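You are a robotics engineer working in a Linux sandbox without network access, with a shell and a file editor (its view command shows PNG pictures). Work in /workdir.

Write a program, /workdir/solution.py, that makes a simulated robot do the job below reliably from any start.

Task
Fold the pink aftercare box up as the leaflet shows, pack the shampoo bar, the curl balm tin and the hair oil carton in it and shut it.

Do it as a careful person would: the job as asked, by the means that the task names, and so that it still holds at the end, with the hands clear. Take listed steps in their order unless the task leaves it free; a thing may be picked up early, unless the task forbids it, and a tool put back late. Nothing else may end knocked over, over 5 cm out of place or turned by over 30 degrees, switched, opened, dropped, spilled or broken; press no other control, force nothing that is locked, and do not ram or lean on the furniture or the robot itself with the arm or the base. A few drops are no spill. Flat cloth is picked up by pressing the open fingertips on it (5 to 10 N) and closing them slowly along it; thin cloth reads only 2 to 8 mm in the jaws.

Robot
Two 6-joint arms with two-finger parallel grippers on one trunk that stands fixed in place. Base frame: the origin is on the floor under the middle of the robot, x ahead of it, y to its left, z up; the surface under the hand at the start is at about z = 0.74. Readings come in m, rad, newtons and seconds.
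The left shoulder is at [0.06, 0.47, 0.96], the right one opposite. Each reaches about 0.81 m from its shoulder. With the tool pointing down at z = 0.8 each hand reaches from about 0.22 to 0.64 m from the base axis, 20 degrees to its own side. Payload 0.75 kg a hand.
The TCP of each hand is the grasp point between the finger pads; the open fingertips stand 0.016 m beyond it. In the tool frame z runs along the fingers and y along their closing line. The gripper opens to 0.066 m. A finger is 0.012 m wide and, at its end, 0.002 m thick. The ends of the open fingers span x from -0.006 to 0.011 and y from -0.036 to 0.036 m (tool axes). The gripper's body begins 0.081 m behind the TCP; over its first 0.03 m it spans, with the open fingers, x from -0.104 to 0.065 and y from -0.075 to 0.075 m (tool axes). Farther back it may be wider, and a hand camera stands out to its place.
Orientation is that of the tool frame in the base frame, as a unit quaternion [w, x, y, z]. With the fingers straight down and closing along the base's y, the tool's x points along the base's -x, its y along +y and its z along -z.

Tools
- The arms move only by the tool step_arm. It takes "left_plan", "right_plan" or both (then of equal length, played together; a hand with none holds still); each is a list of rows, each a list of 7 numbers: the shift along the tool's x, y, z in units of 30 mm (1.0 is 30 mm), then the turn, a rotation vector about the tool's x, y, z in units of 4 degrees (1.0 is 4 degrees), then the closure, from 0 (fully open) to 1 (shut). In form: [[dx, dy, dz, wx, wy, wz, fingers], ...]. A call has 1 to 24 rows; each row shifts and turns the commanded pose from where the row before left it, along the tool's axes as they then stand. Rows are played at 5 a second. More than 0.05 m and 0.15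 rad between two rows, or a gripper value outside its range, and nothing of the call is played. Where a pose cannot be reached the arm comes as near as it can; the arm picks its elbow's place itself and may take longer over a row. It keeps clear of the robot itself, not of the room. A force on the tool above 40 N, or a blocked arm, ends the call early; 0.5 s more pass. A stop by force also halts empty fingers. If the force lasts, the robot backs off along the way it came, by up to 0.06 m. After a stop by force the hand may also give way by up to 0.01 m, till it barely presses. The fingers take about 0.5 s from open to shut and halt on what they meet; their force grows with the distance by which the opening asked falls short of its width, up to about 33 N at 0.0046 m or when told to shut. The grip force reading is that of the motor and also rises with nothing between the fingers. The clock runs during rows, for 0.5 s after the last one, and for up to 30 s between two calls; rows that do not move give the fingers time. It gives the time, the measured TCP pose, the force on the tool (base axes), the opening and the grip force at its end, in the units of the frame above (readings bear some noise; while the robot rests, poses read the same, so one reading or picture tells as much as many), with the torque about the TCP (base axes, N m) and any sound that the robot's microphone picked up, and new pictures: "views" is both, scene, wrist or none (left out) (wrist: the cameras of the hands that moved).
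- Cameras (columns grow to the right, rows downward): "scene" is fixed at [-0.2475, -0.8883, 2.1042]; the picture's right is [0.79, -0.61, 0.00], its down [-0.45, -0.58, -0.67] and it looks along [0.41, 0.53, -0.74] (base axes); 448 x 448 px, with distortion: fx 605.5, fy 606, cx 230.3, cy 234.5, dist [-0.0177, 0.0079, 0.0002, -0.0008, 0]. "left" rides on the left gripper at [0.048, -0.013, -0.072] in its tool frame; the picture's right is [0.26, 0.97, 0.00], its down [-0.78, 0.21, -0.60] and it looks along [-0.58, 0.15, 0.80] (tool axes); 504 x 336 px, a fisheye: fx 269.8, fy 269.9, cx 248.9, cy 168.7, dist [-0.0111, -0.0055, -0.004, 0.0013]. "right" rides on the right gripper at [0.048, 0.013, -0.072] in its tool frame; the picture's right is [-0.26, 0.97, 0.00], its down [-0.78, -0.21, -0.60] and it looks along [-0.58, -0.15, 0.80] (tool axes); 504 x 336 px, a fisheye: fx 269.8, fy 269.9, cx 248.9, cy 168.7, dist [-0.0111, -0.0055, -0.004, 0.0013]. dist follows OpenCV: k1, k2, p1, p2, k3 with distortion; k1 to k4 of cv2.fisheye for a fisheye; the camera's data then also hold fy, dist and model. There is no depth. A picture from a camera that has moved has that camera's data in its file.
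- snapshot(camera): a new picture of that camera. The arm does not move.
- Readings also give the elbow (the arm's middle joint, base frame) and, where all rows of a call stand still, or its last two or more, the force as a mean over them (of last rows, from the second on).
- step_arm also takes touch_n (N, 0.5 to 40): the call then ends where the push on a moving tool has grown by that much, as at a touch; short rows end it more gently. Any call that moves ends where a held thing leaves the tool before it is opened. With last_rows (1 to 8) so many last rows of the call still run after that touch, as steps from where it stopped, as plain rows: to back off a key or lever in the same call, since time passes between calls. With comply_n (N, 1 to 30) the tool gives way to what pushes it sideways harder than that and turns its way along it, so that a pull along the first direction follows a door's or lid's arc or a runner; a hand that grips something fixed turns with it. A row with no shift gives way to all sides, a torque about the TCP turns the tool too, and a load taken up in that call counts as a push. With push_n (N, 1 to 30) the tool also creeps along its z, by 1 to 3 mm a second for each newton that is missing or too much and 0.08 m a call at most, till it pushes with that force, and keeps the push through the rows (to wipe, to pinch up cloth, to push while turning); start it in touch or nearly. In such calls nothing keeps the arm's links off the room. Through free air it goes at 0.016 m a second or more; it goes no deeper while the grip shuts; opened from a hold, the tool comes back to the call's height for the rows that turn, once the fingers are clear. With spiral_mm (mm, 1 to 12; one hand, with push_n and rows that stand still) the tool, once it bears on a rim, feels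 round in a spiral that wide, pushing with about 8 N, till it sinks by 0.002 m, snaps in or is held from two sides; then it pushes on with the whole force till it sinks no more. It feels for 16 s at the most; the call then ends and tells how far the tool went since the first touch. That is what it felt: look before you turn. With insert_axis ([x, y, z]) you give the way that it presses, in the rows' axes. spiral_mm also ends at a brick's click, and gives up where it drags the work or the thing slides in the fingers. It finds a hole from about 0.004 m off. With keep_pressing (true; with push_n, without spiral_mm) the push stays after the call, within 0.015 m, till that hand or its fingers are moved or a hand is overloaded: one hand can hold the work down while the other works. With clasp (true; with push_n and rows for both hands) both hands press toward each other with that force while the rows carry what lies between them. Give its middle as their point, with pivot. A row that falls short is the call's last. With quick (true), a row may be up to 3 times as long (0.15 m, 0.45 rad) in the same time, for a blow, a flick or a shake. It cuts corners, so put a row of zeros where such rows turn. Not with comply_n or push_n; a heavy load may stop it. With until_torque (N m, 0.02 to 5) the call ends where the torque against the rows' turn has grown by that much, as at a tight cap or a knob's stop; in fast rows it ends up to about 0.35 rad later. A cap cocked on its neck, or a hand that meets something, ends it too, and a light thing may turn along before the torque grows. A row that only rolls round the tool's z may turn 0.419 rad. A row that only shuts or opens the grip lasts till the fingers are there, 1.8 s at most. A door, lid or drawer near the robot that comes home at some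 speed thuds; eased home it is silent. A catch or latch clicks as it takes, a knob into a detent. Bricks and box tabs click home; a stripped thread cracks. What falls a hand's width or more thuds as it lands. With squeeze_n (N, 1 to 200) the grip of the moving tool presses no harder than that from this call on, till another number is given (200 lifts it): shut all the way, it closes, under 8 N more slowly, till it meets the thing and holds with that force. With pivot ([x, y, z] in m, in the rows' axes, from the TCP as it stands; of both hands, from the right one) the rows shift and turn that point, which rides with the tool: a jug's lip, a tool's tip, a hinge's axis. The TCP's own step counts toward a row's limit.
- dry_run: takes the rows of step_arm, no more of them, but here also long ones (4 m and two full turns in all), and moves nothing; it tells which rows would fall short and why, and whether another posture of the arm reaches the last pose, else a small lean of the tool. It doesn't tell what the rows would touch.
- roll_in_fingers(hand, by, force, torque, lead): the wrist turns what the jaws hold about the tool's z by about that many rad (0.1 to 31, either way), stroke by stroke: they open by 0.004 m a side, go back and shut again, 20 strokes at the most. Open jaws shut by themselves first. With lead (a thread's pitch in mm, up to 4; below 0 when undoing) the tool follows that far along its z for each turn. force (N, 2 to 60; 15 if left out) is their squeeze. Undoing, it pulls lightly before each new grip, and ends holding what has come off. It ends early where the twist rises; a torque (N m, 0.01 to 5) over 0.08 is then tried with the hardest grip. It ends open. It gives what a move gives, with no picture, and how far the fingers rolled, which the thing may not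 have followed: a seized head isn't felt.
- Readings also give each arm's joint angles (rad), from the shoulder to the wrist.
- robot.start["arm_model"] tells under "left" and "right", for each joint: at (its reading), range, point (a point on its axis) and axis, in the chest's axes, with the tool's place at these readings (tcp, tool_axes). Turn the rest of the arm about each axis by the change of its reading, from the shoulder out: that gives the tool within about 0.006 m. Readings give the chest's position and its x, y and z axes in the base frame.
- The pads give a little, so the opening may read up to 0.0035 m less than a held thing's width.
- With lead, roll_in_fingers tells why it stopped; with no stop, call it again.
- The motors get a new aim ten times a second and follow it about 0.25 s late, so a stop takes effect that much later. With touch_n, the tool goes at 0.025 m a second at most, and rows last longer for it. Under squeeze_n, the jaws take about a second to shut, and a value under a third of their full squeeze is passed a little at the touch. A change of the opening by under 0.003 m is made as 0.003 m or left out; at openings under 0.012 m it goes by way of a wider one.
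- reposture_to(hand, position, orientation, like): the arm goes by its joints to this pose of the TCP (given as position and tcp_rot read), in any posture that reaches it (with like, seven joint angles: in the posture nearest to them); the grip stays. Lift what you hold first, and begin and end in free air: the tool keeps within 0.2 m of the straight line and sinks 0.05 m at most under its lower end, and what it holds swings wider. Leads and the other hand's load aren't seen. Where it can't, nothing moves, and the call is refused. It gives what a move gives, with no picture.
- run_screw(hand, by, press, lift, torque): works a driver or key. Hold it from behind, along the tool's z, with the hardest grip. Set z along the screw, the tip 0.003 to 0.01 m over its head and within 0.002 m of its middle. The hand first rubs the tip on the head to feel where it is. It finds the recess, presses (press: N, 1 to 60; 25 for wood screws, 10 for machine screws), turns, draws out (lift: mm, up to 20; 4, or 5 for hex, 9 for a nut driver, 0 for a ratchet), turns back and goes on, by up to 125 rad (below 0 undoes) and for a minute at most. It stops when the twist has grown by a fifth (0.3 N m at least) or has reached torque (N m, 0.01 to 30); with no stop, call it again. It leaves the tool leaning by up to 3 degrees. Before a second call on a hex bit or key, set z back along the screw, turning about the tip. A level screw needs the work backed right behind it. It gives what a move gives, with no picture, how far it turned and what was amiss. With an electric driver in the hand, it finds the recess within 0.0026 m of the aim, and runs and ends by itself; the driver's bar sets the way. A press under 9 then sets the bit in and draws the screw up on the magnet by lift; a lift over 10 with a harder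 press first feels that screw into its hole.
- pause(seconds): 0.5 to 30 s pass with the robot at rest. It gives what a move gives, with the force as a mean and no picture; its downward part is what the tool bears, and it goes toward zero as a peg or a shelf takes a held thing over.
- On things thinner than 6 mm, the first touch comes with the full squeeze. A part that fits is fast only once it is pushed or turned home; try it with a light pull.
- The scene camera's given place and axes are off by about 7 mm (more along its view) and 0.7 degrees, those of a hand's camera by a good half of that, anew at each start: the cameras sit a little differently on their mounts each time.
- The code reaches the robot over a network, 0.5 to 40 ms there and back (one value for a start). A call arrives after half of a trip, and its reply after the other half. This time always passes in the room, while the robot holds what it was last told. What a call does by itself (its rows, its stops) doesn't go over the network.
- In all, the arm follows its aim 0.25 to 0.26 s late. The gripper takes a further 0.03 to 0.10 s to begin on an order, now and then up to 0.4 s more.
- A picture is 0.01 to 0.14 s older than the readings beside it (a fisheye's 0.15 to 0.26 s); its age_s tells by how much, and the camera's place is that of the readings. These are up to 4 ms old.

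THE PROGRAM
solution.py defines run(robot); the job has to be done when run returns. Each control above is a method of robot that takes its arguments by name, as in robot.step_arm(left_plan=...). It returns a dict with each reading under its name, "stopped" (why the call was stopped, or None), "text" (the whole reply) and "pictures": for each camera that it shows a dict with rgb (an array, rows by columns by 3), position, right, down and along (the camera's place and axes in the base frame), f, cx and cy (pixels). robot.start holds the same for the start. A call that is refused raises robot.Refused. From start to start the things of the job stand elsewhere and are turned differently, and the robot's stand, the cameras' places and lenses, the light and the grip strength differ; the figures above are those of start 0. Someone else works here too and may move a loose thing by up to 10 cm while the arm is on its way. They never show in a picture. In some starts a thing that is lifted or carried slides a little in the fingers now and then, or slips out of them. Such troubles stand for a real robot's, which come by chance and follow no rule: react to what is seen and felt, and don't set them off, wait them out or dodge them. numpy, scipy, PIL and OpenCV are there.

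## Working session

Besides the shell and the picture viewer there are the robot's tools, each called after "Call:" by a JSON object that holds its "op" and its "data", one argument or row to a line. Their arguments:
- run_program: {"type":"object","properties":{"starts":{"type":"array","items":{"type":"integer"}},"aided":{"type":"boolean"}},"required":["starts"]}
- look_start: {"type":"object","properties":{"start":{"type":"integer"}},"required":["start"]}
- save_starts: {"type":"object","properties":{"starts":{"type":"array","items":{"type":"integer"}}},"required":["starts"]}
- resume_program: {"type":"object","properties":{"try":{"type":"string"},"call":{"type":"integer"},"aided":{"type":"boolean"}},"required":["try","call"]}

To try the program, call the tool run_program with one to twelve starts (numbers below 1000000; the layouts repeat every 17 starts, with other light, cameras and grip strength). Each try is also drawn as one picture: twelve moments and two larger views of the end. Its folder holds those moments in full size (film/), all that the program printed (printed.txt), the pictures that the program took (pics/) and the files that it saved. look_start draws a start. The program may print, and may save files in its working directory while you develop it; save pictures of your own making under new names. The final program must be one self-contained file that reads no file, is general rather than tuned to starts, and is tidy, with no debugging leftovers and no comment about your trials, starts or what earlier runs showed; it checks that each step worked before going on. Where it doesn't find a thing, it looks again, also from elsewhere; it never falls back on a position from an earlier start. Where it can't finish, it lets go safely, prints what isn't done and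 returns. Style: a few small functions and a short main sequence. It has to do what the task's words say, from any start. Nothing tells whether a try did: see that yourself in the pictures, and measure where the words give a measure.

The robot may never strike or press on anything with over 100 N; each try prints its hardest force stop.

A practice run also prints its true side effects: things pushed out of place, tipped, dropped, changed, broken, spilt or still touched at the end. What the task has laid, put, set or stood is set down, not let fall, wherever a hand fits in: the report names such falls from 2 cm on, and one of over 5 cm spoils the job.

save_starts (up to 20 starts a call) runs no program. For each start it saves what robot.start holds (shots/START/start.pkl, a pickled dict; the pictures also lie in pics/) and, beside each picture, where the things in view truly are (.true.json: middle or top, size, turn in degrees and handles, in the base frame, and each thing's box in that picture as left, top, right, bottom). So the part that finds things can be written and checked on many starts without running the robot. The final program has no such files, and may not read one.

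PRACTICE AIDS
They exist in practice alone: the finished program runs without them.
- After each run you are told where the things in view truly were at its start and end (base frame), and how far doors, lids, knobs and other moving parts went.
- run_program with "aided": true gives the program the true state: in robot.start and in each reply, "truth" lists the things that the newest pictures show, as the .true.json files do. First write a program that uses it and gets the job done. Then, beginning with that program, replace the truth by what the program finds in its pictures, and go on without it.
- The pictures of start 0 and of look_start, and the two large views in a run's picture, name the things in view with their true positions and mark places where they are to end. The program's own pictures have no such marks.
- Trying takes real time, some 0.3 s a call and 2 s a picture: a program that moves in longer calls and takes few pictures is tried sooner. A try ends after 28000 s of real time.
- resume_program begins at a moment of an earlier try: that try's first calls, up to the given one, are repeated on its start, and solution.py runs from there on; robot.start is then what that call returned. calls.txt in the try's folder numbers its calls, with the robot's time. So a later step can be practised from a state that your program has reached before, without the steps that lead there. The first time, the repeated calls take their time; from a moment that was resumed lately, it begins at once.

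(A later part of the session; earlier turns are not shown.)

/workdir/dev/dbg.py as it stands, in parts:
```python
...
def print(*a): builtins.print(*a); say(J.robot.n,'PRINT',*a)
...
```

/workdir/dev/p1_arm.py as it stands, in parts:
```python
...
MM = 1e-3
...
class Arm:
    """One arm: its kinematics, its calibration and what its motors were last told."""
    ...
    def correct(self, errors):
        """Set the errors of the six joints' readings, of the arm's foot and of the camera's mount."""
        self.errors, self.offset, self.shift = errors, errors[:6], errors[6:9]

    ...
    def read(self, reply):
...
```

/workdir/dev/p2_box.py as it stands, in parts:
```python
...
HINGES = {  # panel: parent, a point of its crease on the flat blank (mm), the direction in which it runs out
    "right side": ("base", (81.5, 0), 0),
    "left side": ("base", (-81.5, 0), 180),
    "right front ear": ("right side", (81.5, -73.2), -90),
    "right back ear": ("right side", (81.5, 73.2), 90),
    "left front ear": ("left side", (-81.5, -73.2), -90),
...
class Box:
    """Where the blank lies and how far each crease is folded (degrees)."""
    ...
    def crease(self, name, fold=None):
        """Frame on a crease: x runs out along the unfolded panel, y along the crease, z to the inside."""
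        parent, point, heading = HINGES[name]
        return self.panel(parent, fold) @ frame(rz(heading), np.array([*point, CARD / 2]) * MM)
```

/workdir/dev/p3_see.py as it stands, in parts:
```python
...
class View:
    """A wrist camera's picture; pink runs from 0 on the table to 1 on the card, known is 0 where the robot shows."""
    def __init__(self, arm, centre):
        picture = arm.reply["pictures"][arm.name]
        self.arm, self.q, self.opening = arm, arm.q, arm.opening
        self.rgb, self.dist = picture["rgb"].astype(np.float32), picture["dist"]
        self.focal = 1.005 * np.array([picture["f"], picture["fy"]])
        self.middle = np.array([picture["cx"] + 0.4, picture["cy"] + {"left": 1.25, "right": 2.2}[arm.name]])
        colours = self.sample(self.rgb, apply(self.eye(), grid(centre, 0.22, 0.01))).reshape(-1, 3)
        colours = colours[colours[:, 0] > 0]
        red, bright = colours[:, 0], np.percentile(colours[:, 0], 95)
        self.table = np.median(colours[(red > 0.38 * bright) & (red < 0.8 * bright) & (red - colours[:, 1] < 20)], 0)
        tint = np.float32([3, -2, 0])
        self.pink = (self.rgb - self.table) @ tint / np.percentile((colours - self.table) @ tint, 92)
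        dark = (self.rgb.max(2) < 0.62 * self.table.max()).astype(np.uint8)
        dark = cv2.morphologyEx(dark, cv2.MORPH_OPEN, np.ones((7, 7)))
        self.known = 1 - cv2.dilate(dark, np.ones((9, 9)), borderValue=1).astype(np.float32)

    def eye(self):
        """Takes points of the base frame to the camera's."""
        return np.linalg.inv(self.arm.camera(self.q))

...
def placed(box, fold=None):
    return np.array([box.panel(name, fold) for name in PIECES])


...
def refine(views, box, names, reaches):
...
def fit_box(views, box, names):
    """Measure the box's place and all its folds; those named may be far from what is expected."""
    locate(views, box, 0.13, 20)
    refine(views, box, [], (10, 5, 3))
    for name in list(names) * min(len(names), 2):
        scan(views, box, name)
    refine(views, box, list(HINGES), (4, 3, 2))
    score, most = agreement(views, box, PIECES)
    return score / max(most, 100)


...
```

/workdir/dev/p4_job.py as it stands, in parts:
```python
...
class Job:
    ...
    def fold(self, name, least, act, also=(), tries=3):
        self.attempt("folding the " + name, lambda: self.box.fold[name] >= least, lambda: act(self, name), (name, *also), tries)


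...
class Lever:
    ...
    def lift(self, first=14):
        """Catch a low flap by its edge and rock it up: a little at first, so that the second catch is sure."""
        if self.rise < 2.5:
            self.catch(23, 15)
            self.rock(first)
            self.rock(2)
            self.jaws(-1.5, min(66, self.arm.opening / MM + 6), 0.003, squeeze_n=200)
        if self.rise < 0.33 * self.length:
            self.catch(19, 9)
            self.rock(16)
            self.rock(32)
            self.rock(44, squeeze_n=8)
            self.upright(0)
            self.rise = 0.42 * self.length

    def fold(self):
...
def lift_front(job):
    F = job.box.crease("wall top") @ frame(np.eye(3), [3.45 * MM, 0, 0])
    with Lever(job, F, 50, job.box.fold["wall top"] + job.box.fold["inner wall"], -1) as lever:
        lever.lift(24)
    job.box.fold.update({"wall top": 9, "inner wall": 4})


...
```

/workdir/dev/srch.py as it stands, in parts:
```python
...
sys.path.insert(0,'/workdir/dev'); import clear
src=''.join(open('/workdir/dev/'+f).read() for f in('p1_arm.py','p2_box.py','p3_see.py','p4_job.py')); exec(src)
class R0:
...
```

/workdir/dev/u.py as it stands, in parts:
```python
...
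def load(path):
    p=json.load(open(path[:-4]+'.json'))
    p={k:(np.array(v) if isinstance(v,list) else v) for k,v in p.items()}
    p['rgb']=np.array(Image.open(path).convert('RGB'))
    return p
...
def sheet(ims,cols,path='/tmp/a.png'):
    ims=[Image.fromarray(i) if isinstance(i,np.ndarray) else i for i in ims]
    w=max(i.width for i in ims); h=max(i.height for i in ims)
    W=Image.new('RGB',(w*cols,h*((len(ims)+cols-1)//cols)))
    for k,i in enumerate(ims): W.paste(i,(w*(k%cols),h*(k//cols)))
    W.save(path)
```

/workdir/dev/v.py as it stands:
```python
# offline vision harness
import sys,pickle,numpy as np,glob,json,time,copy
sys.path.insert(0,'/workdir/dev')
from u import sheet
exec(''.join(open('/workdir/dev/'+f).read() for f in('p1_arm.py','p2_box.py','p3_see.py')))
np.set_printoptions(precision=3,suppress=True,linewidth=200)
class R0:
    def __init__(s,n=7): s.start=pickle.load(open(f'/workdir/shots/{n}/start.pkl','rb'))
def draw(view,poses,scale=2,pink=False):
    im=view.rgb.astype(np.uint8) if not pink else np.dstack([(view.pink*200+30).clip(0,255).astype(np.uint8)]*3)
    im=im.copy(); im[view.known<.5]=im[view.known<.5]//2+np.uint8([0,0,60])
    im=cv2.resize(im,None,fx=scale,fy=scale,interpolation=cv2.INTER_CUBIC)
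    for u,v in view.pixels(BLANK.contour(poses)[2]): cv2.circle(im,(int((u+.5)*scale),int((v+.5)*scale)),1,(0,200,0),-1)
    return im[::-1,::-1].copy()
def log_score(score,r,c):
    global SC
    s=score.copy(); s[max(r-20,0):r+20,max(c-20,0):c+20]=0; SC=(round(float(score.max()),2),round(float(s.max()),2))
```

Call:
{"op": "resume_program", "data": {
  "try": "059_start7",
  "call": 242,
  "aided": true
}}

```text
start 7: the program ran to its end; ended at 751 s after 202 calls; force stops 0; side effects: none; picture: runs/060_start7/film.png
truly, at the start (base frame, m): pink aftercare box middle [0.379, 0.065, 0.741], turned 5.0 degrees; shampoo bar middle [0.49, -0.268, 0.754], turned 107.0 degrees; pink aftercare box inside top [0.379, 0.067, 0.743], turned 5.0 degrees; curl balm tin middle [0.414, -0.286, 0.754], turned 95.0 degrees; hair oil carton middle [0.343, -0.302, 0.754], turned 100.0 degrees; pink aftercare box left side middle [0.273, 0.056, 0.741], turned to -0.0 degrees (shut 90.0, open 0.0); pink aftercare box back wall middle [0.37, 0.166, 0.741], turned to -0.0 degrees (shut 90.0, open 0.0); pink aftercare box left back ear middle [0.265, 0.156, 0.741], turned to 0.0 degrees (shut 90.0, open 0.0); pink aftercare box front wall middle [0.388, -0.036, 0.741], turned to -0.0 degrees (shut 90.0, open 0.0); pink aftercare box right side middle [0.485, 0.075, 0.741], turned to -0.0 degrees (shut 90.0, open 0.0); pink aftercare box left front ear middle [0.283, -0.046, 0.741], turned to -0.0 degrees (shut 90.0, open 0.0); pink aftercare box wall top middle [0.391, -0.064, 0.741], turned to -0.0 degrees (shut 90.0, open 0.0); pink aftercare box right back ear middle [0.476, 0.175, 0.741], turned to 0.0 degrees (shut 90.0, open 0.0); goods tray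 middle [0.417, -0.285, 0.745], turned 103.0 degrees; pink aftercare box inner wall middle [0.393, -0.091, 0.741], turned to 0.0 degrees (shut 90.0, open 0.0); pink aftercare box right front ear middle [0.494, -0.028, 0.741], turned to -0.0 degrees (shut 90.0, open 0.0)
truly, at the end (base frame, m): pink aftercare box middle [0.396, 0.18, 0.742], turned -2.0 degrees; shampoo bar middle [0.49, -0.268, 0.754], turned 107.0 degrees; pink aftercare box inside top [0.396, 0.182, 0.743], turned -2.0 degrees; curl balm tin middle [0.414, -0.286, 0.754], turned 95.0 degrees; hair oil carton middle [0.343, -0.302, 0.754], turned 100.0 degrees; pink aftercare box lid flap middle [0.406, 0.469, 0.742], turned to 0.0 degrees (shut 90.0, open 0.0); pink aftercare box lid middle [0.403, 0.377, 0.741], turned to 0.0 degrees (shut 90.0, open 0.0); goods tray middle [0.417, -0.285, 0.745], turned 103.0 degrees; pink aftercare box left lid wing middle [0.307, 0.384, 0.742], turned to 0.2 degrees (shut 90.0, open 0.0); pink aftercare box right lid wing middle [0.499, 0.377, 0.742], turned to 0.2 degrees (shut 90.0, open 0.0); pink aftercare box left back ear middle [0.337, 0.253, 0.772], turned to 95.4 degrees (shut 90.0, open 0.0); pink aftercare box back wall middle [0.4, 0.282, 0.742], turned to -0.0 degrees (shut 90.0, open 0.0); pink aftercare box right back ear middle [0.454, 0.251, 0.768], turned to 90.3 degrees (shut 90.0, open 0.0); pink aftercare box left side middle [0.308, 0.183, 0.765], turned to 74.7 degrees (shut 90.0, open 0.0); pink aftercare box right side middle [0.479, 0.177, 0.766], turned to 85.6 degrees (shut 90.0, open 0.0); pink aftercare box left front ear middle [0.334, 0.109, 0.773], turned to 89.2 degrees (shut 90.0, open 0.0)
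truly, parts that move: pink aftercare box left side turns from 90 (shut) to 0 (open) degrees: -0 at the start, -0 to 154 on the way, 74.7 at the end; pink aftercare box back wall turns from 90 (shut) to 0 (open) degrees: -0 at the start, -1.2 to 1.1 on the way, -0 at the end; pink aftercare box left back ear turns from 90 (shut) to 0 (open) degrees: 0 at the start, -54.1 to 166.9 on the way, 95.4 at the end; pink aftercare box front wall turns from 90 (shut) to 0 (open) degrees: -0 at the start, -4.3 to 1 on the way, -0 at the end; pink aftercare box right side turns from 90 (shut) to 0 (open) degrees: -0 at the start, -0 to 146.4 on the way, 85.6 at the end; pink aftercare box left front ear turns from 90 (shut) to 0 (open) degrees: -0 at the start, -54.1 to 162.7 on the way, 89.2 at the end; pink aftercare box wall top turns from 90 (shut) to 0 (open) degrees: -0 at the start, -0.1 to 1 on the way, 0.4 at the end; pink aftercare box right back ear turns from 90 (shut) to 0 (open) degrees: 0 at the start, -23.2 to 164.5 on the way, 90.3 at the end
Not done: lifting the front's edge
```

```bash
cd /workdir/dev && sh lg | cut -c1-170 | head -190
```

```text
242 STAGE fold_sides t0 real 302
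242 STAGE fold_ears t0 real 302
  248 l slid -9,26,2 e7,-1,-1 w 48.9 g 0.1 F7,-5,12 (402 162 0 y1 t0) rsi:85 lsi:87 rfe:-7 rbe:-7 lfe:-24 lbe:-24
  249 l slid -15,29,2 e8,1,-1 w 48.9 g 0.2 F8,-3,12 (395 165 0 y1 t0)
256 LOOK t401 q0.93 (387 171 1) err 1 1 0.8 peak 15
  262 r holds -59,-164,8 e1,4,2 w 0.0 g 25.0 F-3,-3,10 (393 168 1 y1 t0)
  267 l pinched 88,-116,31 e-0,3,-5 w 2.2 g 12.9 F3,-2,1 (392 168 1 y1 t0) rsi:89 rfe:-5
  269 l turned 71,-29,36 e1,-0,-1 w 2.4 g 13.1 F-6,3,-0 (396 168 3 y0 t1) rfe:161 fw:-3
276 LOOK t440 q0.89 (387 174 1) err 1 1 0.5 rfe:88 peak 16
  281 l pinched 88,119,34 e-1,0,-3 w 2.1 g 17.6 F-3,1,1 (392 169 1 y1 t0) rfe:89 fw:-0
  283 l turned 73,28,36 e-2,0,-0 w 2.7 g 17.6 F-6,4,-0 (394 169 2 y1 t0) rsi:88 rbe:164
290 LOOK t468 q0.80 (386 175 2) err 0 1 0.0 rbe:89 peak 10
  296 r holds 62,-167,7 e2,1,1 w 0.0 g 24.8 F0,1,9 (391 169 1 y2 t0) rbe:91
  301 l pinched -101,-113,35 e0,2,-0 w 2.1 g 17.3 F0,1,3 (391 168 1 y2 t0)
  303 l turned -69,-33,39 e2,-4,2 w 2.4 g 17.2 F6,-8,-3 (395 171 2 y0 t1) lfe:163 fw:-4 iw:2
309 LOOK t505 q0.78 (392 176 -1) err 0 0 0.6 lfe:90 peak 11
  314 l pinched -104,116,35 e-1,1,-1 w 2.2 g 13.2 F-0,0,1 (397 172 1 y-1 t0) lfe:90 fw:0 iw:0
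  316 l turned -71,27,37 e4,-0,1 w 2.5 g 13.6 F5,-5,-4 (399 173 1 y-2 t0) lsi:84 lbe:167 fw:-2
322 LOOK t537 q0.71 (391 177 -0) err 0 1 0.8 lbe:24[92] fw:2[-1] peak 11
  327 l pinched -65,116,36 e-1,0,-2 w 0.0 g 24.5 F-1,1,1 (396 172 1 y-1 t0) lsi:86 lbe:92
  329 l turned -76,28,35 e-1,-0,-2 w 0.0 g 24.5 F4,-3,-2 (396 172 1 y-1 t0) lsi:72 lbe:165
335 LOOK t566 q0.67 (391 176 -0) err 0 0 0.8 lsi:80[75] lbe:96 peak 12
338 STAGE fold_front t571 real 511
   345 l caught -1,-151,1 e-1,2,-3 w 60.6 g 12.2 F-1,0,25 (395 170 1 y-1 t0) lsi:75 lbe:96 fw:-0
   346 l rock 24 -2,-145,13 e-2,2,-4 w 53.8 g 0.1 F4,-7,26 (395 170 1 y-1 t0)
   347 l rock 2 -2,-145,3 e-2,3,-3 w 49.3 g 0.1 F-2,-1,22 (395 170 1 y-1 t0)
   348 l jaws -1 55 -2,-146,1 e-2,2,-2 w 55.4 g 0.1 F-4,4,22 (394 171 1 y-1 t0)
   350 l caught -3,-147,1 e-3,1,-2 w 52.6 g 1.2 F-2,0,18 (394 172 1 y-1 t0)
   351 l rock 16 -3,-145,8 e-3,1,-3 w 46.5 g 0.2 F3,-5,20 (394 172 1 y-1 t0)
   352 l rock 32 -3,-140,13 e-3,-1,-3 w 41.4 g 0.1 F4,-5,19 (394 172 0 y-1 t0) rfe:97
   353 l rock 44 -5,-134,15 e-5,0,-3 w 35.8 g 0.0 F-3,-1,25 (395 173 0 y-2 t0) rsi:92 rfe:110
   354 l jaws 44 39 -5,-135,18 e-5,-1,0 w 38.2 g 0.0 F-5,1,15 (395 173 0 y-2 t0)
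   356 l jaws 0 66 -4,-152,2 e-4,2,-2 w 65.0 g 0.0 F-5,5,10 (395 174 0 y-2 t0) rsi:86 rfe:89
  358 l off 0,-152,65 e-0,0,-1 w 65.9 g 0.1 F0,-1,-3 (396 175 1 y-2 t0)
363 LOOK t613 q0.80 (391 178 -2) err 0 -1 0.5 lsi:74 wt:-5[0] iw:3[-0] peak 27
   370 l caught 0,-149,1 e-0,4,-3 w 58.5 g 12.3 F3,-2,23 (396 175 1 y-2 t0)
   371 l rock 24 -1,-144,13 e-1,2,-4 w 51.9 g 0.1 F3,-3,24 (396 174 0 y-2 t0)
   372 l rock 2 -1,-144,3 e-1,3,-3 w 46.3 g 0.2 F-2,1,22 (396 174 1 y-2 t0)
   373 l jaws -1 52 -1,-145,1 e-1,1,-3 w 51.0 g 0.0 F-2,1,22 (395 175 1 y-2 t0)
   375 l caught -1,-145,1 e-1,1,-3 w 51.5 g 0.1 F3,-3,18 (395 175 1 y-2 t0)
   376 l rock 16 -2,-145,8 e-2,-0,-3 w 47.5 g 0.0 F4,-5,18 (395 175 1 y-2 t0)
   377 l rock 32 -2,-139,13 e-2,0,-4 w 40.3 g 0.1 F3,-3,19 (395 175 0 y-2 t0) rfe:97
   378 l rock 44 -4,-133,16 e-4,0,-2 w 33.0 g 0.1 F-4,2,26 (396 175 0 y-2 t0) rsi:92 rfe:109
   379 l jaws 44 37 -3,-135,18 e-3,-2,1 w 36.0 g 0.1 F-3,1,13 (396 175 0 y-2 t0)
   381 l jaws 0 66 -4,-151,2 e-4,2,-3 w 65.5 g 0.1 F-6,5,9 (396 177 1 y-2 t0) rsi:86 rfe:89
  383 l off 1,-152,66 e1,-1,-0 w 65.9 g 0.0 F-0,-2,-4 (396 177 1 y-2 t0)
388 LOOK t656 q0.79 (390 181 -2) err -0 0 0.3 wt:-5[0] iw:3[-0] peak 27
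   396 l caught 0,-150,1 e0,3,-3 w 57.5 g 15.8 F-5,6,24 (396 177 1 y-2 t0)
   397 l rock 24 0,-145,13 e-0,0,-4 w 51.2 g 0.0 F2,-2,22 (396 177 0 y-2 t0)
   398 l rock 2 0,-145,3 e0,1,-3 w 45.5 g 0.0 F-1,-1,18 (396 176 0 y-2 t0)
   399 l jaws -1 51 0,-147,1 e-0,-1,-3 w 50.1 g 0.1 F-0,-1,19 (396 177 0 y-2 t0)
   401 l caught 0,-147,1 e-0,-1,-3 w 50.3 g 0.0 F-1,1,18 (396 177 0 y-2 t0)
   402 l rock 16 0,-143,8 e0,1,-4 w 44.5 g 0.1 F3,-2,22 (396 177 1 y-2 t0)
   403 l rock 32 0,-138,12 e0,-0,-4 w 37.2 g 0.0 F1,-0,20 (396 176 1 y-2 t0) rfe:100
   404 l rock 44 -2,-133,15 e-2,-1,-2 w 31.6 g 0.2 F-7,2,27 (396 176 0 y-2 t0) rsi:92 rfe:111
   405 l jaws 44 35 -3,-134,18 e-3,-2,1 w 34.2 g 0.1 F-5,1,15 (396 176 0 y-2 t0)
   407 l jaws 0 66 -1,-153,3 e-1,-0,-2 w 65.5 g 0.1 F-5,5,9 (396 177 1 y-2 t0) rsi:86 rfe:89
  409 l off 2,-154,67 e2,-3,0 w 65.9 g 0.0 F0,-1,-4 (396 177 1 y-2 t0)
414 LOOK t701 q0.80 (391 181 -2) err 1 -0 -0.0 wt:-5[0] iw:3[-0] peak 28
   421 l caught -2,-148,0 e-2,5,-4 w 61.0 g 12.6 F3,-5,25 (397 177 1 y-2 t0)
   422 l rock 24 -2,-144,13 e-2,4,-4 w 54.9 g 0.0 F-3,5,34 (397 177 1 y-2 t0)
   423 l rock 2 -2,-144,2 e-2,4,-3 w 49.8 g 0.1 F-5,5,26 (397 176 1 y-2 t0)
   424 l jaws -1 55 -2,-147,1 e-2,1,-3 w 55.2 g 0.1 F-7,7,25 (397 176 1 y-2 t0)
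   427 l caught -2,-148,2 e-2,0,-2 w 51.5 g 0.2 F-4,4,18 (397 176 1 y-2 t0)
   428 l rock 16 -2,-148,9 e-2,-3,-3 w 47.5 g 0.1 F4,-5,16 (397 176 1 y-2 t0)
   429 l rock 32 -4,-143,14 e-4,-4,-3 w 40.5 g 0.1 F-0,-3,16 (397 176 1 y-2 t0) rsi:90 rfe:91
   430 l rock 44 -4,-139,15 e-4,-6,-3 w 35.7 g 0.0 F-0,-2,16 (397 175 1 y-3 t0) rsi:86 rfe:89
   431 l jaws 44 39 -4,-140,17 e-4,-6,-2 w 38.5 g 0.1 F-1,-1,10 (396 176 1 y-2 t0)
   433 l jaws 0 66 -5,-155,2 e-5,-2,-3 w 65.5 g 0.0 F-4,2,8 (396 180 1 y-2 t0)
  435 l off 2,-152,63 e2,-0,-3 w 65.7 g 0.0 F1,-1,-4 (396 180 1 y-2 t0)
440 LOOK t746 q0.82 (391 184 -2) err 0 -0 0.3 wt:-4[0] iw:2 peak 35
440 PRINT Not done: lifting the front's edge
```

```bash
cd /workdir/dev && sed -n '/^class Lever/,/^def raise_side/p;/^def lift_front/,/^def raise_front/p' bak/p4_058* | head -120; ls ../runs | sed -n 30,42p; grep -n "" ../runs/037_start7/log.txt | head -30 | cut -c1-200
```

```text
class Lever:
    """One fingertip stands inside a crease and holds the blank while the other works the flap."""

    def __init__(self, arm, F, length, angle, v, flip, first=14):
        self.arm, self.F, self.length, self.v, self.flip = arm, F, length, v, flip
        self.rise = length * np.sin(np.radians(angle))
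        self.inside = min(59 - length * np.cos(np.radians(angle)) - CARD / 2 * self.rise / length, 33)
        self.first = first
        self.lean = -1.8 if angle < 12 else 1

    def pose(self, lean, opening, lift=0.0):
        return across(self.F, -self.inside, CARD / 2 + lift, lean, opening, self.v, self.flip)

    def span(self, lean):
        """Jaw opening at which the flap's edge stays where the outer finger caught it."""
        t = np.radians(lean)
        return np.sqrt(max(self.length ** 2 - (self.rise + self.inside * np.sin(t)) ** 2, 0)) + self.inside * np.cos(t)

    def catch(self, squeeze):
        self.arm.grip((self.span(0) - 7) * MM, squeeze, wait=6)
        log("caught", self.arm, 1)

    def rock(self, lean, **options):
        slack = self.arm.opening / MM - self.span(self.lean)
        leans = np.linspace(self.lean, lean, 2 + int(abs(lean - self.lean) / 3.5))[1:]
        goals = [(self.pose(a, self.span(a) + slack), (self.span(a) + slack - 5) * MM) for a in leans]
        self.lean = lean
        self.arm.go(goals, 0.024, push=self.arm.push, **options)
        log("rock %d %.1f" % (lean, self.span(lean) + slack), self.arm, 1)

    def jaws(self, lean, opening, step=0.012, **options):
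        self.lean = lean
        self.arm.go([(self.pose(lean, opening), opening * MM)], step, **{"push": self.arm.push, **options})
        log("jaws %d %d" % (lean, opening), self.arm, 1)

    def upright(self, lean):
        arm = self.arm
        self.jaws(self.lean, min(66, arm.opening / MM + 4), push=(0, 0, -8), squeeze_n=200)
        arm.go([(self.pose(0.6 * self.lean, 58), 58 * MM), (self.pose(lean, 66), OPEN)], 0.01, push=arm.push)
        self.lean = lean
        log("upright", arm, 1)

    def shut(self):
        """Close the jaws step by step; tells whether they came all the way."""
        while self.arm.opening > 11 * MM:
            opening = max(self.arm.opening / MM - 10, 6)
            self.jaws(42, opening, 0.002, squeeze_n=10)
            if self.arm.opening / MM > opening + 4:
                return self.arm.opening < 25 * MM
        return True

    def lift(self):
        if self.rise < 2:
            self.arm.press(23)
            self.catch(15)
            self.rock(self.first)
            self.rock(2)
            self.jaws(-1.5, min(66, self.arm.opening / MM + 6), 0.003, squeeze_n=200)
        if self.rise < 0.33 * self.length:
            self.arm.press(19)
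            self.catch(9)
            self.rock(16)
            self.rock(32)
            self.rock(44, squeeze_n=8)
            self.upright(0)
            self.rise = 0.42 * self.length

    def fold(self):
        self.lift()
        for _ in range(2):
            self.arm.press(19)
            if self.rise < 0.75 * self.length:
                self.catch(9)
                for lean in (16, 30, 42):
                    self.rock(lean)
            else:
                self.jaws(20, 54, squeeze_n=10)
                self.jaws(42, 34)
            if self.shut():
                break
            self.upright(0)
            self.rise = 0.62 * self.length

    def leave(self):
        self.upright(2)
        self.arm.go([(self.pose(2, 66, 6), OPEN), (self.pose(2, 66, 60), OPEN)], 0.015)
        log("off", self.arm)

    def run(self, fully=True):
        alight(self.arm, self.pose(self.lean, 66), OPEN, TABLE + 0.09)
        try:
            self.fold() if fully else self.lift()
        except Mishap as e:
            say("MISHAP", e)
        self.leave()


def pointing(heading, tilt, roll=0):
    """Tool axes for fingers that lean by tilt so as to point along heading (degrees)."""
    return rz(heading) @ ry(-tilt) @ rz(roll) @ DOWN


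def on_box(job, point, R):
    return job.box.panel("base") @ frame(R, np.array(point, float) * MM)


def slide(arm, end, width):
    """Carry what lies under the fingertips to a pose, making up for the arm's give."""
    goal = end.copy()
    for _ in range(3):
        arm.go([(goal, width)], 0.012, push=arm.push)
        miss = (end - arm.tip())[:2, 3]
        log("slid", arm)
        if np.linalg.norm(miss) < 3 * MM:
            break
        goal[:2, 3] += miss
    arm.go([(raised(blend(goal, end, 0.7), 0.001), width)], push=arm.push / 2)


def drag(job, x, y, yaw):
029_start7
030_start7
031_start7
032_start7
033_start7
034_start7
035_start7
036_start7
037_start7
038_start7
039_start7
040_start7
041_start7
1:282 l off 3,-152,60 e3,1,-4 w 65.9 g 0.1 F1,-0,-4 (403 182 1 y-2 t0) rsi:85 lsi:85 rfe:79 rbe:83 lfe:80 lbe:82 wt:9 iw:4
2:283   pic 0 (403 182 1 y-2 t0) rsi:85 lsi:85 rfe:79 rbe:83 lfe:80 lbe:82 wt:9 iw:4 peak 31
3:LIFTED 283
4:289 l holds -1,46,3 e-1,-0,-1 w 0.0 g 25.7 F0,-2,11 (403 182 0 y-1 t0)
5:295 r raise 93 1 -1,-150,18 e-1,1,-1 w 49.8 g 0.1 F-4,-5,2 (403 182 0 y-1 t0)
6:296 r raise 87 27 -2,-146,38 e-2,-1,-7 w 49.8 g 0.6 F1,-0,-5 (403 182 0 y-1 t0) fw:7 wt:14 iw:8
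7:297 r raise 73 49 -2,-135,58 e-2,-4,-9 w 50.0 g 1.1 F1,-0,-6 (403 182 0 y-1 t0) fw:14 wt:21 iw:13
8:298 r raise 54 67 0,-114,82 e-0,-2,-3 w 50.0 g 1.5 F-6,-7,1 (403 182 0 y-1 t0) fw:34 wt:23 iw:14
9:299 r raise 31 80 2,-92,95 e2,-3,-3 w 50.0 g 1.6 F-6,-8,1 (403 182 0 y-1 t0) rsi:82 lsi:84 rfe:81 lfe:82 fw:52
10:300 r raise -8 79 4,-52,96 e4,-2,-1 w 49.8 g 0.6 F-5,-9,2 (403 182 0 y-1 t0) rsi:81 lsi:82 rfe:88 lfe:88 fw:84 wt:20 iw:12
11:301 r raise -22 71 4,-37,92 e4,-1,2 w 49.8 g 0.1 F-7,-11,3 (403 182 0 y-1 t0) rfe:96 lfe:97 fw:91 wt:27 iw:16
12:302 r raise -28 62 4,-30,85 e4,0,5 w 49.7 g 0.0 F-8,-11,4 (403 182 0 y-1 t0) rfe:105 lfe:108 fw:93 wt:42 iw:19
13:303 r off 0,-188,114 e-0,-1,-4 w 49.8 g 0.0 F6,5,-3 (403 182 0 y-1 t0) rfe:81 lfe:81 fw:47 wt:18 iw:7
14:305   pic 1 (401 184 1 y-2 t0) rsi:80 lsi:82 rfe:81 rbe:83 lfe:81 lbe:82 fw:46 wt:18 iw:7 peak 15
15:315 l slid -55,-83,3 e8,8,0 w 49.1 g 0.1 F-1,7,11 (352 91 0 y-4 t0) fw:44
16:316 l slid -61,-91,3 e10,8,0 w 49.0 g 0.0 F-0,7,10 (346 83 0 y-4 t0)
17:319   pic 2 (345 83 1 y-4 t0) rsi:80 lsi:82 rfe:81 rbe:82 lfe:80 lbe:82 fw:44 wt:17 iw:7 peak 17
18:DRAGGED 319
19:325 l holds 2,46,3 e2,0,-1 w 0.0 g 25.1 F2,-1,15 (345 83 0 y-4 t0)
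20:329 r curl 15 70 3,-112,54 e3,-1,-1 w 48.9 g 0.0 F-3,-5,3 (345 83 0 y-4 t0) lsi:81 rfe:85 lfe:86 fw:72
21:330 r curl -19 70 4,-79,54 e4,-2,-2 w 48.6 g 0.0 F-3,-9,3 (345 83 0 y-4 t0) rsi:80 rfe:103 lfe:105 fw:92 wt:31 iw:12
22:331 r curl -30 61 6,-67,47 e6,-1,2 w 51.5 g 0.2 F-2,-8,5 (345 83 0 y-4 t0) rfe:114 lfe:118 fw:94 wt:47 iw:17
23:332 r curl -30 52 6,-66,46 e6,2,5 w 51.5 g 0.1 F-5,-11,10 (345 83 0 y-4 t0) lsi:79 rfe:116 lfe:117 wt:56 iw:18
24:333 r curl -27 43 6,-63,51 e6,7,14 w 41.2 g 0.2 F-4,-9,13 (345 83 0 y-4 t0) lsi:80 rfe:121 lfe:119 wt:57 iw:19
25:334 r curl -22 34 7,-61,53 e7,11,21 w 37.7 g 0.0 F-5,-11,18 (345 84 0 y-4 t0) wt:58
26:335 r curl -15 29 7,-65,51 e7,10,21 w 27.9 g 4.1 F-1,-3,17 (345 84 0 y-4 t0) rsi:89 lsi:88 rfe:108 lfe:89 fw:85 wt:81
27:336 r curl -9 28 7,-66,51 e7,10,21 w 19.5 g 4.1 F-2,-5,17 (345 84 0 y-4 t0) lsi:89 rfe:92 lfe:91 fw:88 wt:86 iw:16
28:337   pic 3 (345 84 0 y-4 t0) rsi:89 lsi:89 rfe:92 rbe:82 lfe:91 lbe:82 fw:88 wt:86 iw:16 peak 22
29:CURLED 337
30:338 r pinch 7,-66,50 e7,7,21 w 16.5 g 10.1 F-4,-10,20 (345 84 0 y-4 t0) rfe:94 lfe:93 fw:91 wt:87 iw:14
```

```bash
cd /workdir/dev && cat >> v.py <<'E'
def looks(run):
    f=open(glob.glob('/workdir/runs/%s*/looks.pkl'%run)[-1],'rb'); o=[]
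    while 1:
        try: o.append(pickle.load(f))
        except EOFError: return o
_arms={}
def unpack(d,seed=7):
    a=copy.copy(_arms.setdefault(d['hand'],Arm(R0(seed),d['hand']))); a.mount=d['mount']; a.correct(d['errors']); a.q=d['q']; a.opening=d['opening']
    a.reply={'pictures':{d['hand']:{**d['picture'],'rgb':cv2.imdecode(d['picture']['rgb'],1)}}}
    return View(a,d['centre'])
def mkbox(st):
    b=Box(*st[:3]); b.fold=dict(st[3]); return b
def truefold(L,b):
    for n in HINGES:
        if n in L['truth']: b.fold[n]=L['truth'][n]['now']
    return b
E
cat > /tmp/t.py <<'E'
exec(open('/workdir/dev/v.py').read())
L=[l for l in looks('060') if l['n']==322][0]; b=truefold(L,mkbox(L['after'])); V=[unpack(d) for d in L['views']]
sheet([cv2.resize(v.rgb.astype(np.uint8),None,fx=2,fy=2,interpolation=cv2.INTER_CUBIC)[::-1,::-1].copy() for v in V]+[draw(v,v.eye()@placed(b),pink=True) for v in V],2)
E
python3 /tmp/t.py
```

```text
(no output)
```

View /tmp/a.png

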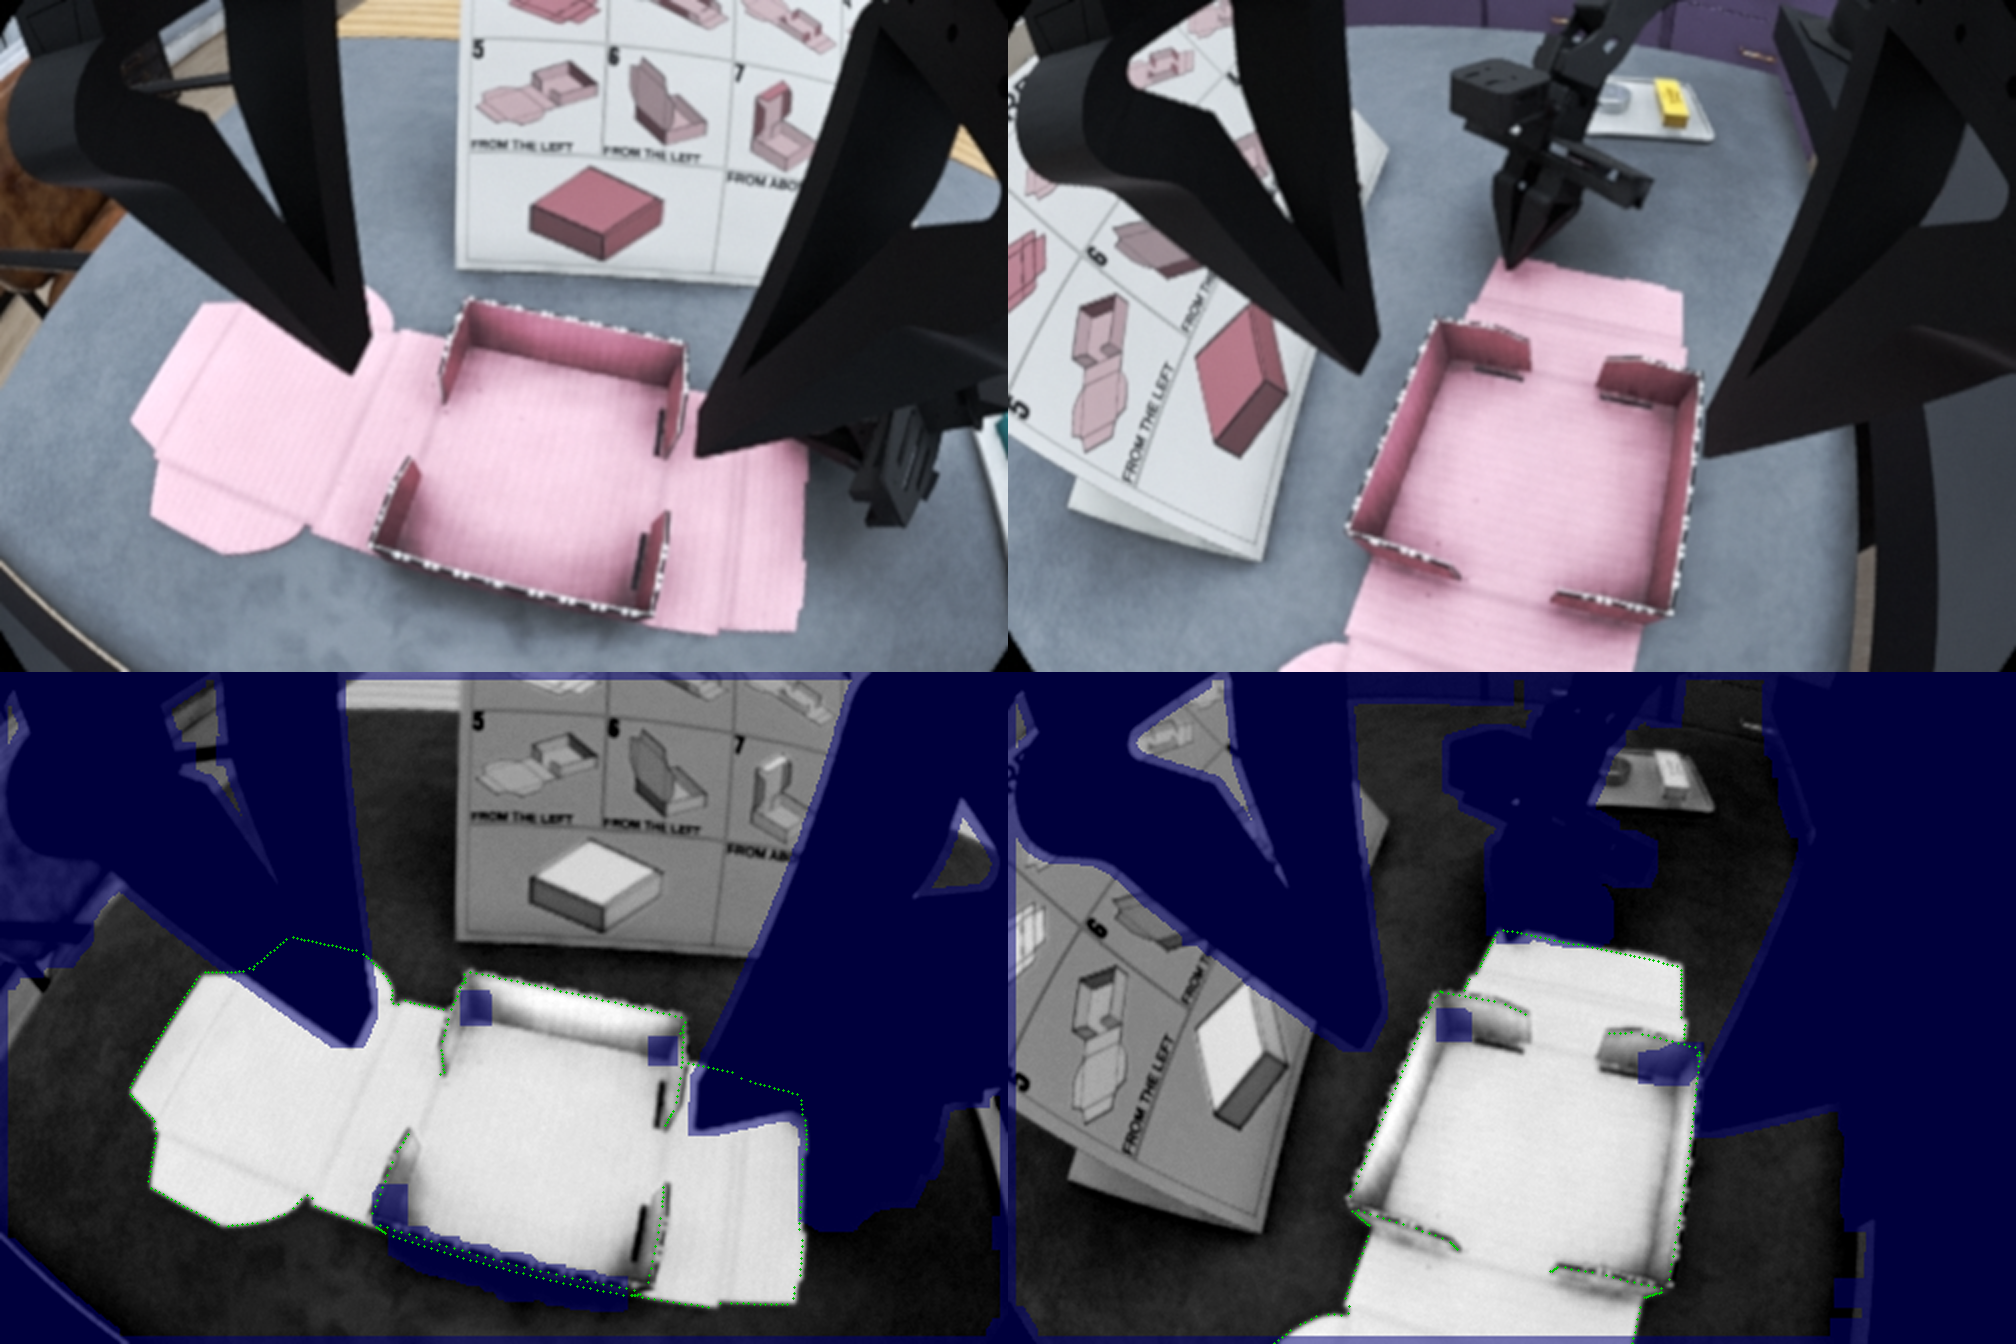

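```bash
cd /workdir/dev && cat > /tmp/t.py <<'E'
exec(open('/workdir/dev/v.py').read())
L=[l for l in looks('060') if l['n']==322][0]; b=truefold(L,mkbox(L['after'])); V=[unpack(d) for d in L['views']]
ims=[]
for v in V:
    c=v.rgb[...,0]-v.rgb[...,1]
    for im in (v.rgb.astype(np.uint8), np.dstack([(c*2.5+60).clip(0,255).astype(np.uint8)]*3)):
        ims.append(cv2.resize(im[::-1,::-1][130:320,150:380],None,fx=3,fy=3,interpolation=cv2.INTER_CUBIC))
sheet(ims,2)
for n in range(17):
    r=R0(n); o=[]
    for h in('left','right'):
        a=Arm(r,h); v=View(a,(.42,.1)); m=v.pink>.85; c=v.rgb[m&(v.rgb[...,0]>150)]
        o.append('%s table %s pink %s chroma %s'%(h[0],v.table.astype(int),np.median(c,0).astype(int),np.percentile(c[:,0]-c[:,1],[10,50,90]).astype(int)))
    print(n,*o)
E
python3 /tmp/t.py
```

```text
0 l table [115 114 122] pink [234 193 202] chroma [39 41 47] r table [133 133 143] pink [254 216 227] chroma [33 38 40]
1 l table [123 127 131] pink [231 192 200] chroma [36 39 44] r table [141 131 136] pink [255 217 225] chroma [28 37 50]
2 l table [156 150 154] pink [255 221 227] chroma [27 34 47] r table [141 138 144] pink [243 202 212] chroma [39 41 43]
3 l table [134 134 131] pink [254 228 233] chroma [20 25 39] r table [118 109 102] pink [251 211 210] chroma [34 40 47]
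4 l table [163 154 157] pink [254 207 212] chroma [29 45 70] r table [155 161 172] pink [255 237 253] chroma [12 18 29]
5 l table [110 109 111] pink [209 176 182] chroma [31 33 39] r table [150 147 153] pink [253 215 226] chroma [32 38 46]
6 l table [124 125 130] pink [227 198 211] chroma [23 29 34] r table [140 139 155] pink [254 222 242] chroma [23 31 41]
7 l table [131 143 158] pink [246 212 231] chroma [31 34 37] r table [136 143 153] pink [237 201 210] chroma [33 36 38]
8 l table [121 123 122] pink [227 197 204] chroma [25 31 36] r table [157 157 157] pink [255 239 242] chroma [ 8 15 36]
9 l table [121 123 123] pink [253 212 216] chroma [35 41 47] r table [123 121 119] pink [254 206 210] chroma [37 48 54]
10 l table [148 140 141] pink [254 199 206] chroma [41 54 64] r table [137 135 141] pink [236 187 200] chroma [45 48 54]
11 l table [130 126 128] pink [240 199 206] chroma [38 42 45] r table [132 131 133] pink [229 190 197] chroma [36 39 42]
12 l table [163 160 164] pink [255 222 227] chroma [26 33 42] r table [185 188 198] pink [255 254 255] chroma [ 0  0 18]
13 l table [116 115 119] pink [229 189 198] chroma [37 40 44] r table [128 132 137] pink [229 197 208] chroma [29 32 35]
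14 l table [102 105 111] pink [193 165 176] chroma [25 28 35] r table [162 164 170] pink [254 233 245] chroma [14 21 40]
15 l table [150 150 149] pink [254 228 235] chroma [18 26 39] r table [150 150 152] pink [252 215 226] chroma [29 37 42]
16 l table [167 159 152] pink [254 229 230] chroma [18 24 48] r table [152 147 138] pink [243 202 201] chroma [35 41 45]
```

View /tmp/a.png

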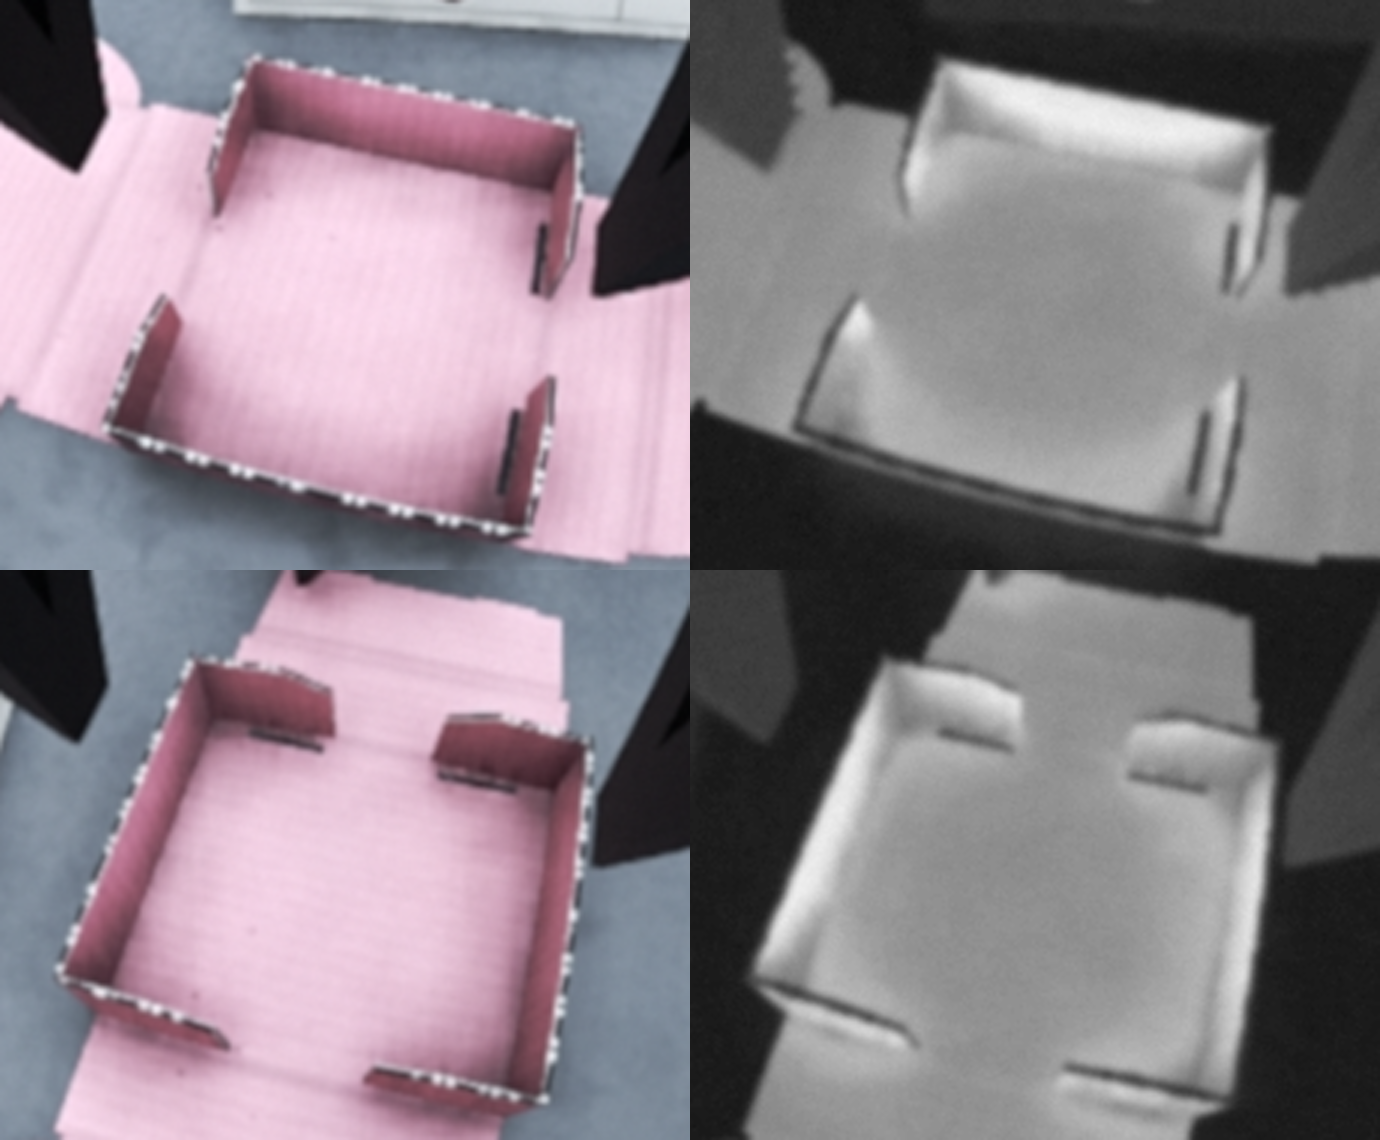

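```bash
cd /workdir/dev && python3 - <<'E'
s=open('p3_see.py').read()
old=s[s.index("        dark = (self.rgb.max(2)"):s.index("        dark = cv2.morphologyEx")]
new='''        chroma = (self.rgb[..., 0] - self.rgb[..., 1] * self.table[0] / self.table[1]) / (0.1 * self.rgb[..., 0] + 25)
        self.pink = np.maximum(self.pink, chroma)
        dark = ((self.rgb.max(2) < 0.62 * self.table.max()) & (chroma < 0.6)).astype(np.uint8)
'''
s=s.replace(old,new)
s=s.replace('''    refine(views, box, list(HINGES), (4, 3, 2))
''','''    refine(views, box, [name for name in HINGES if box.fold[name] or name in names], (4, 3, 2))
    box.fold.update({name: 0.0 for name, angle in box.fold.items() if angle < 4 and "ear" not in name})
''')
open('p3_see.py','w').write(s)
s=open('p4_job.py').read()
s=s.replace('F = job.box.crease("wall top") @','F = job.box.crease("wall top", {"front wall": 0}) @')
s=s.replace("if self.rise < 2.5:","if self.rise < 5:")
open('p4_job.py','w').write(s)
E
cat > bench.py <<'E'
# usage: bench.py run [run...] : refit the saved looks
exec(open('/workdir/dev/v.py').read())
SH={n:''.join(w[0] for w in n.split())+(n.split()[-1][1] if n in('lid','left side','right side') else '') for n in HINGES}
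for run in sys.argv[1:]:
    run,*sel=run.split(':'); g=None
    for L in looks(run):
        if L['kind']!='box' or sel and str(L['n']) not in sel: continue
        V=[unpack(d) for d in L['views']]; b=mkbox(L['before']); T=L['truth']
        for n in HINGES:
            if abs(b.fold[n])<4 and n in T and abs(T[n]['now'])<2: b.fold[n]=0.
        t=time.time(); q=fit_box(V,b,L['names']); t=time.time()-t; d=np.array([(b.x-T['']['centre'][0])/MM,(b.y-T['']['centre'][1])/MM,b.yaw-T['']['yaw']]) if '' in T else np.zeros(3)
        if g is None: g=d
        print(run,L['n'],'q%.2f %.1fs'%(q,t),'err %.0f %.0f %.1f'%tuple(d-g),*['%s:%.0f[%.0f]'%(SH[n],b.fold[n],T[n]['now']) for n in HINGES if n in T and (n in L['names'] and len(L['names'])<7 or abs(T[n]['now']-b.fold[n])>2.5)])
E
python3 bench.py 059 060
```

```text
059 31 q0.86 0.4s err 0 0 0.0
059 90 q0.91 0.6s err -0 -0 0.7 rsi:58[60]
059 108 q0.93 0.6s err -0 -1 0.6 rsi:72[74]
059 128 q0.92 1.5s err 0 0 0.5 rsi:79[81] rfe:-2[-1] rbe:-1[-1]
059 149 q0.91 1.5s err -0 -0 -0.1 rsi:85[86] rfe:-8[-7] rbe:-8[-7]
059 165 q0.91 0.4s err 0 -0 0.6
059 199 q0.93 0.6s err 1 -0 0.3 lsi:68[68]
059 221 q0.94 1.6s err -0 0 0.8 lsi:78[77] lfe:-1[-1] lbe:-0[-1]
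059 242 q0.92 1.5s err -0 0 0.2 lsi:87[87] lfe:-23[-24] lbe:-23[-24]
060 256 q0.93 0.4s err 0 0 0.0
060 276 q0.92 0.5s err 0 -0 -0.3 rfe:90[89]
060 290 q0.90 0.5s err 0 -0 -0.7 rbe:89[91]
060 309 q0.90 0.5s err -0 0 -0.2 lfe:91[90]
060 322 q0.88 0.6s err -0 1 -0.1 lbe:92[92]
060 335 q0.79 0.6s err -0 0 -0.1 lsi:85[75] lbe:96[96]
060 363 q0.89 1.2s err -0 -0 -0.3 wt:0[0] iw:0[-0]
060 388 q0.91 1.2s err -1 1 -0.5 wt:0[0] iw:0[-0]
060 414 q0.90 1.2s err -0 1 -0.9 wt:0[0] iw:0[-0]
060 440 q0.92 1.3s err -0 0 -0.5 wt:0[0] iw:4[-0]
```

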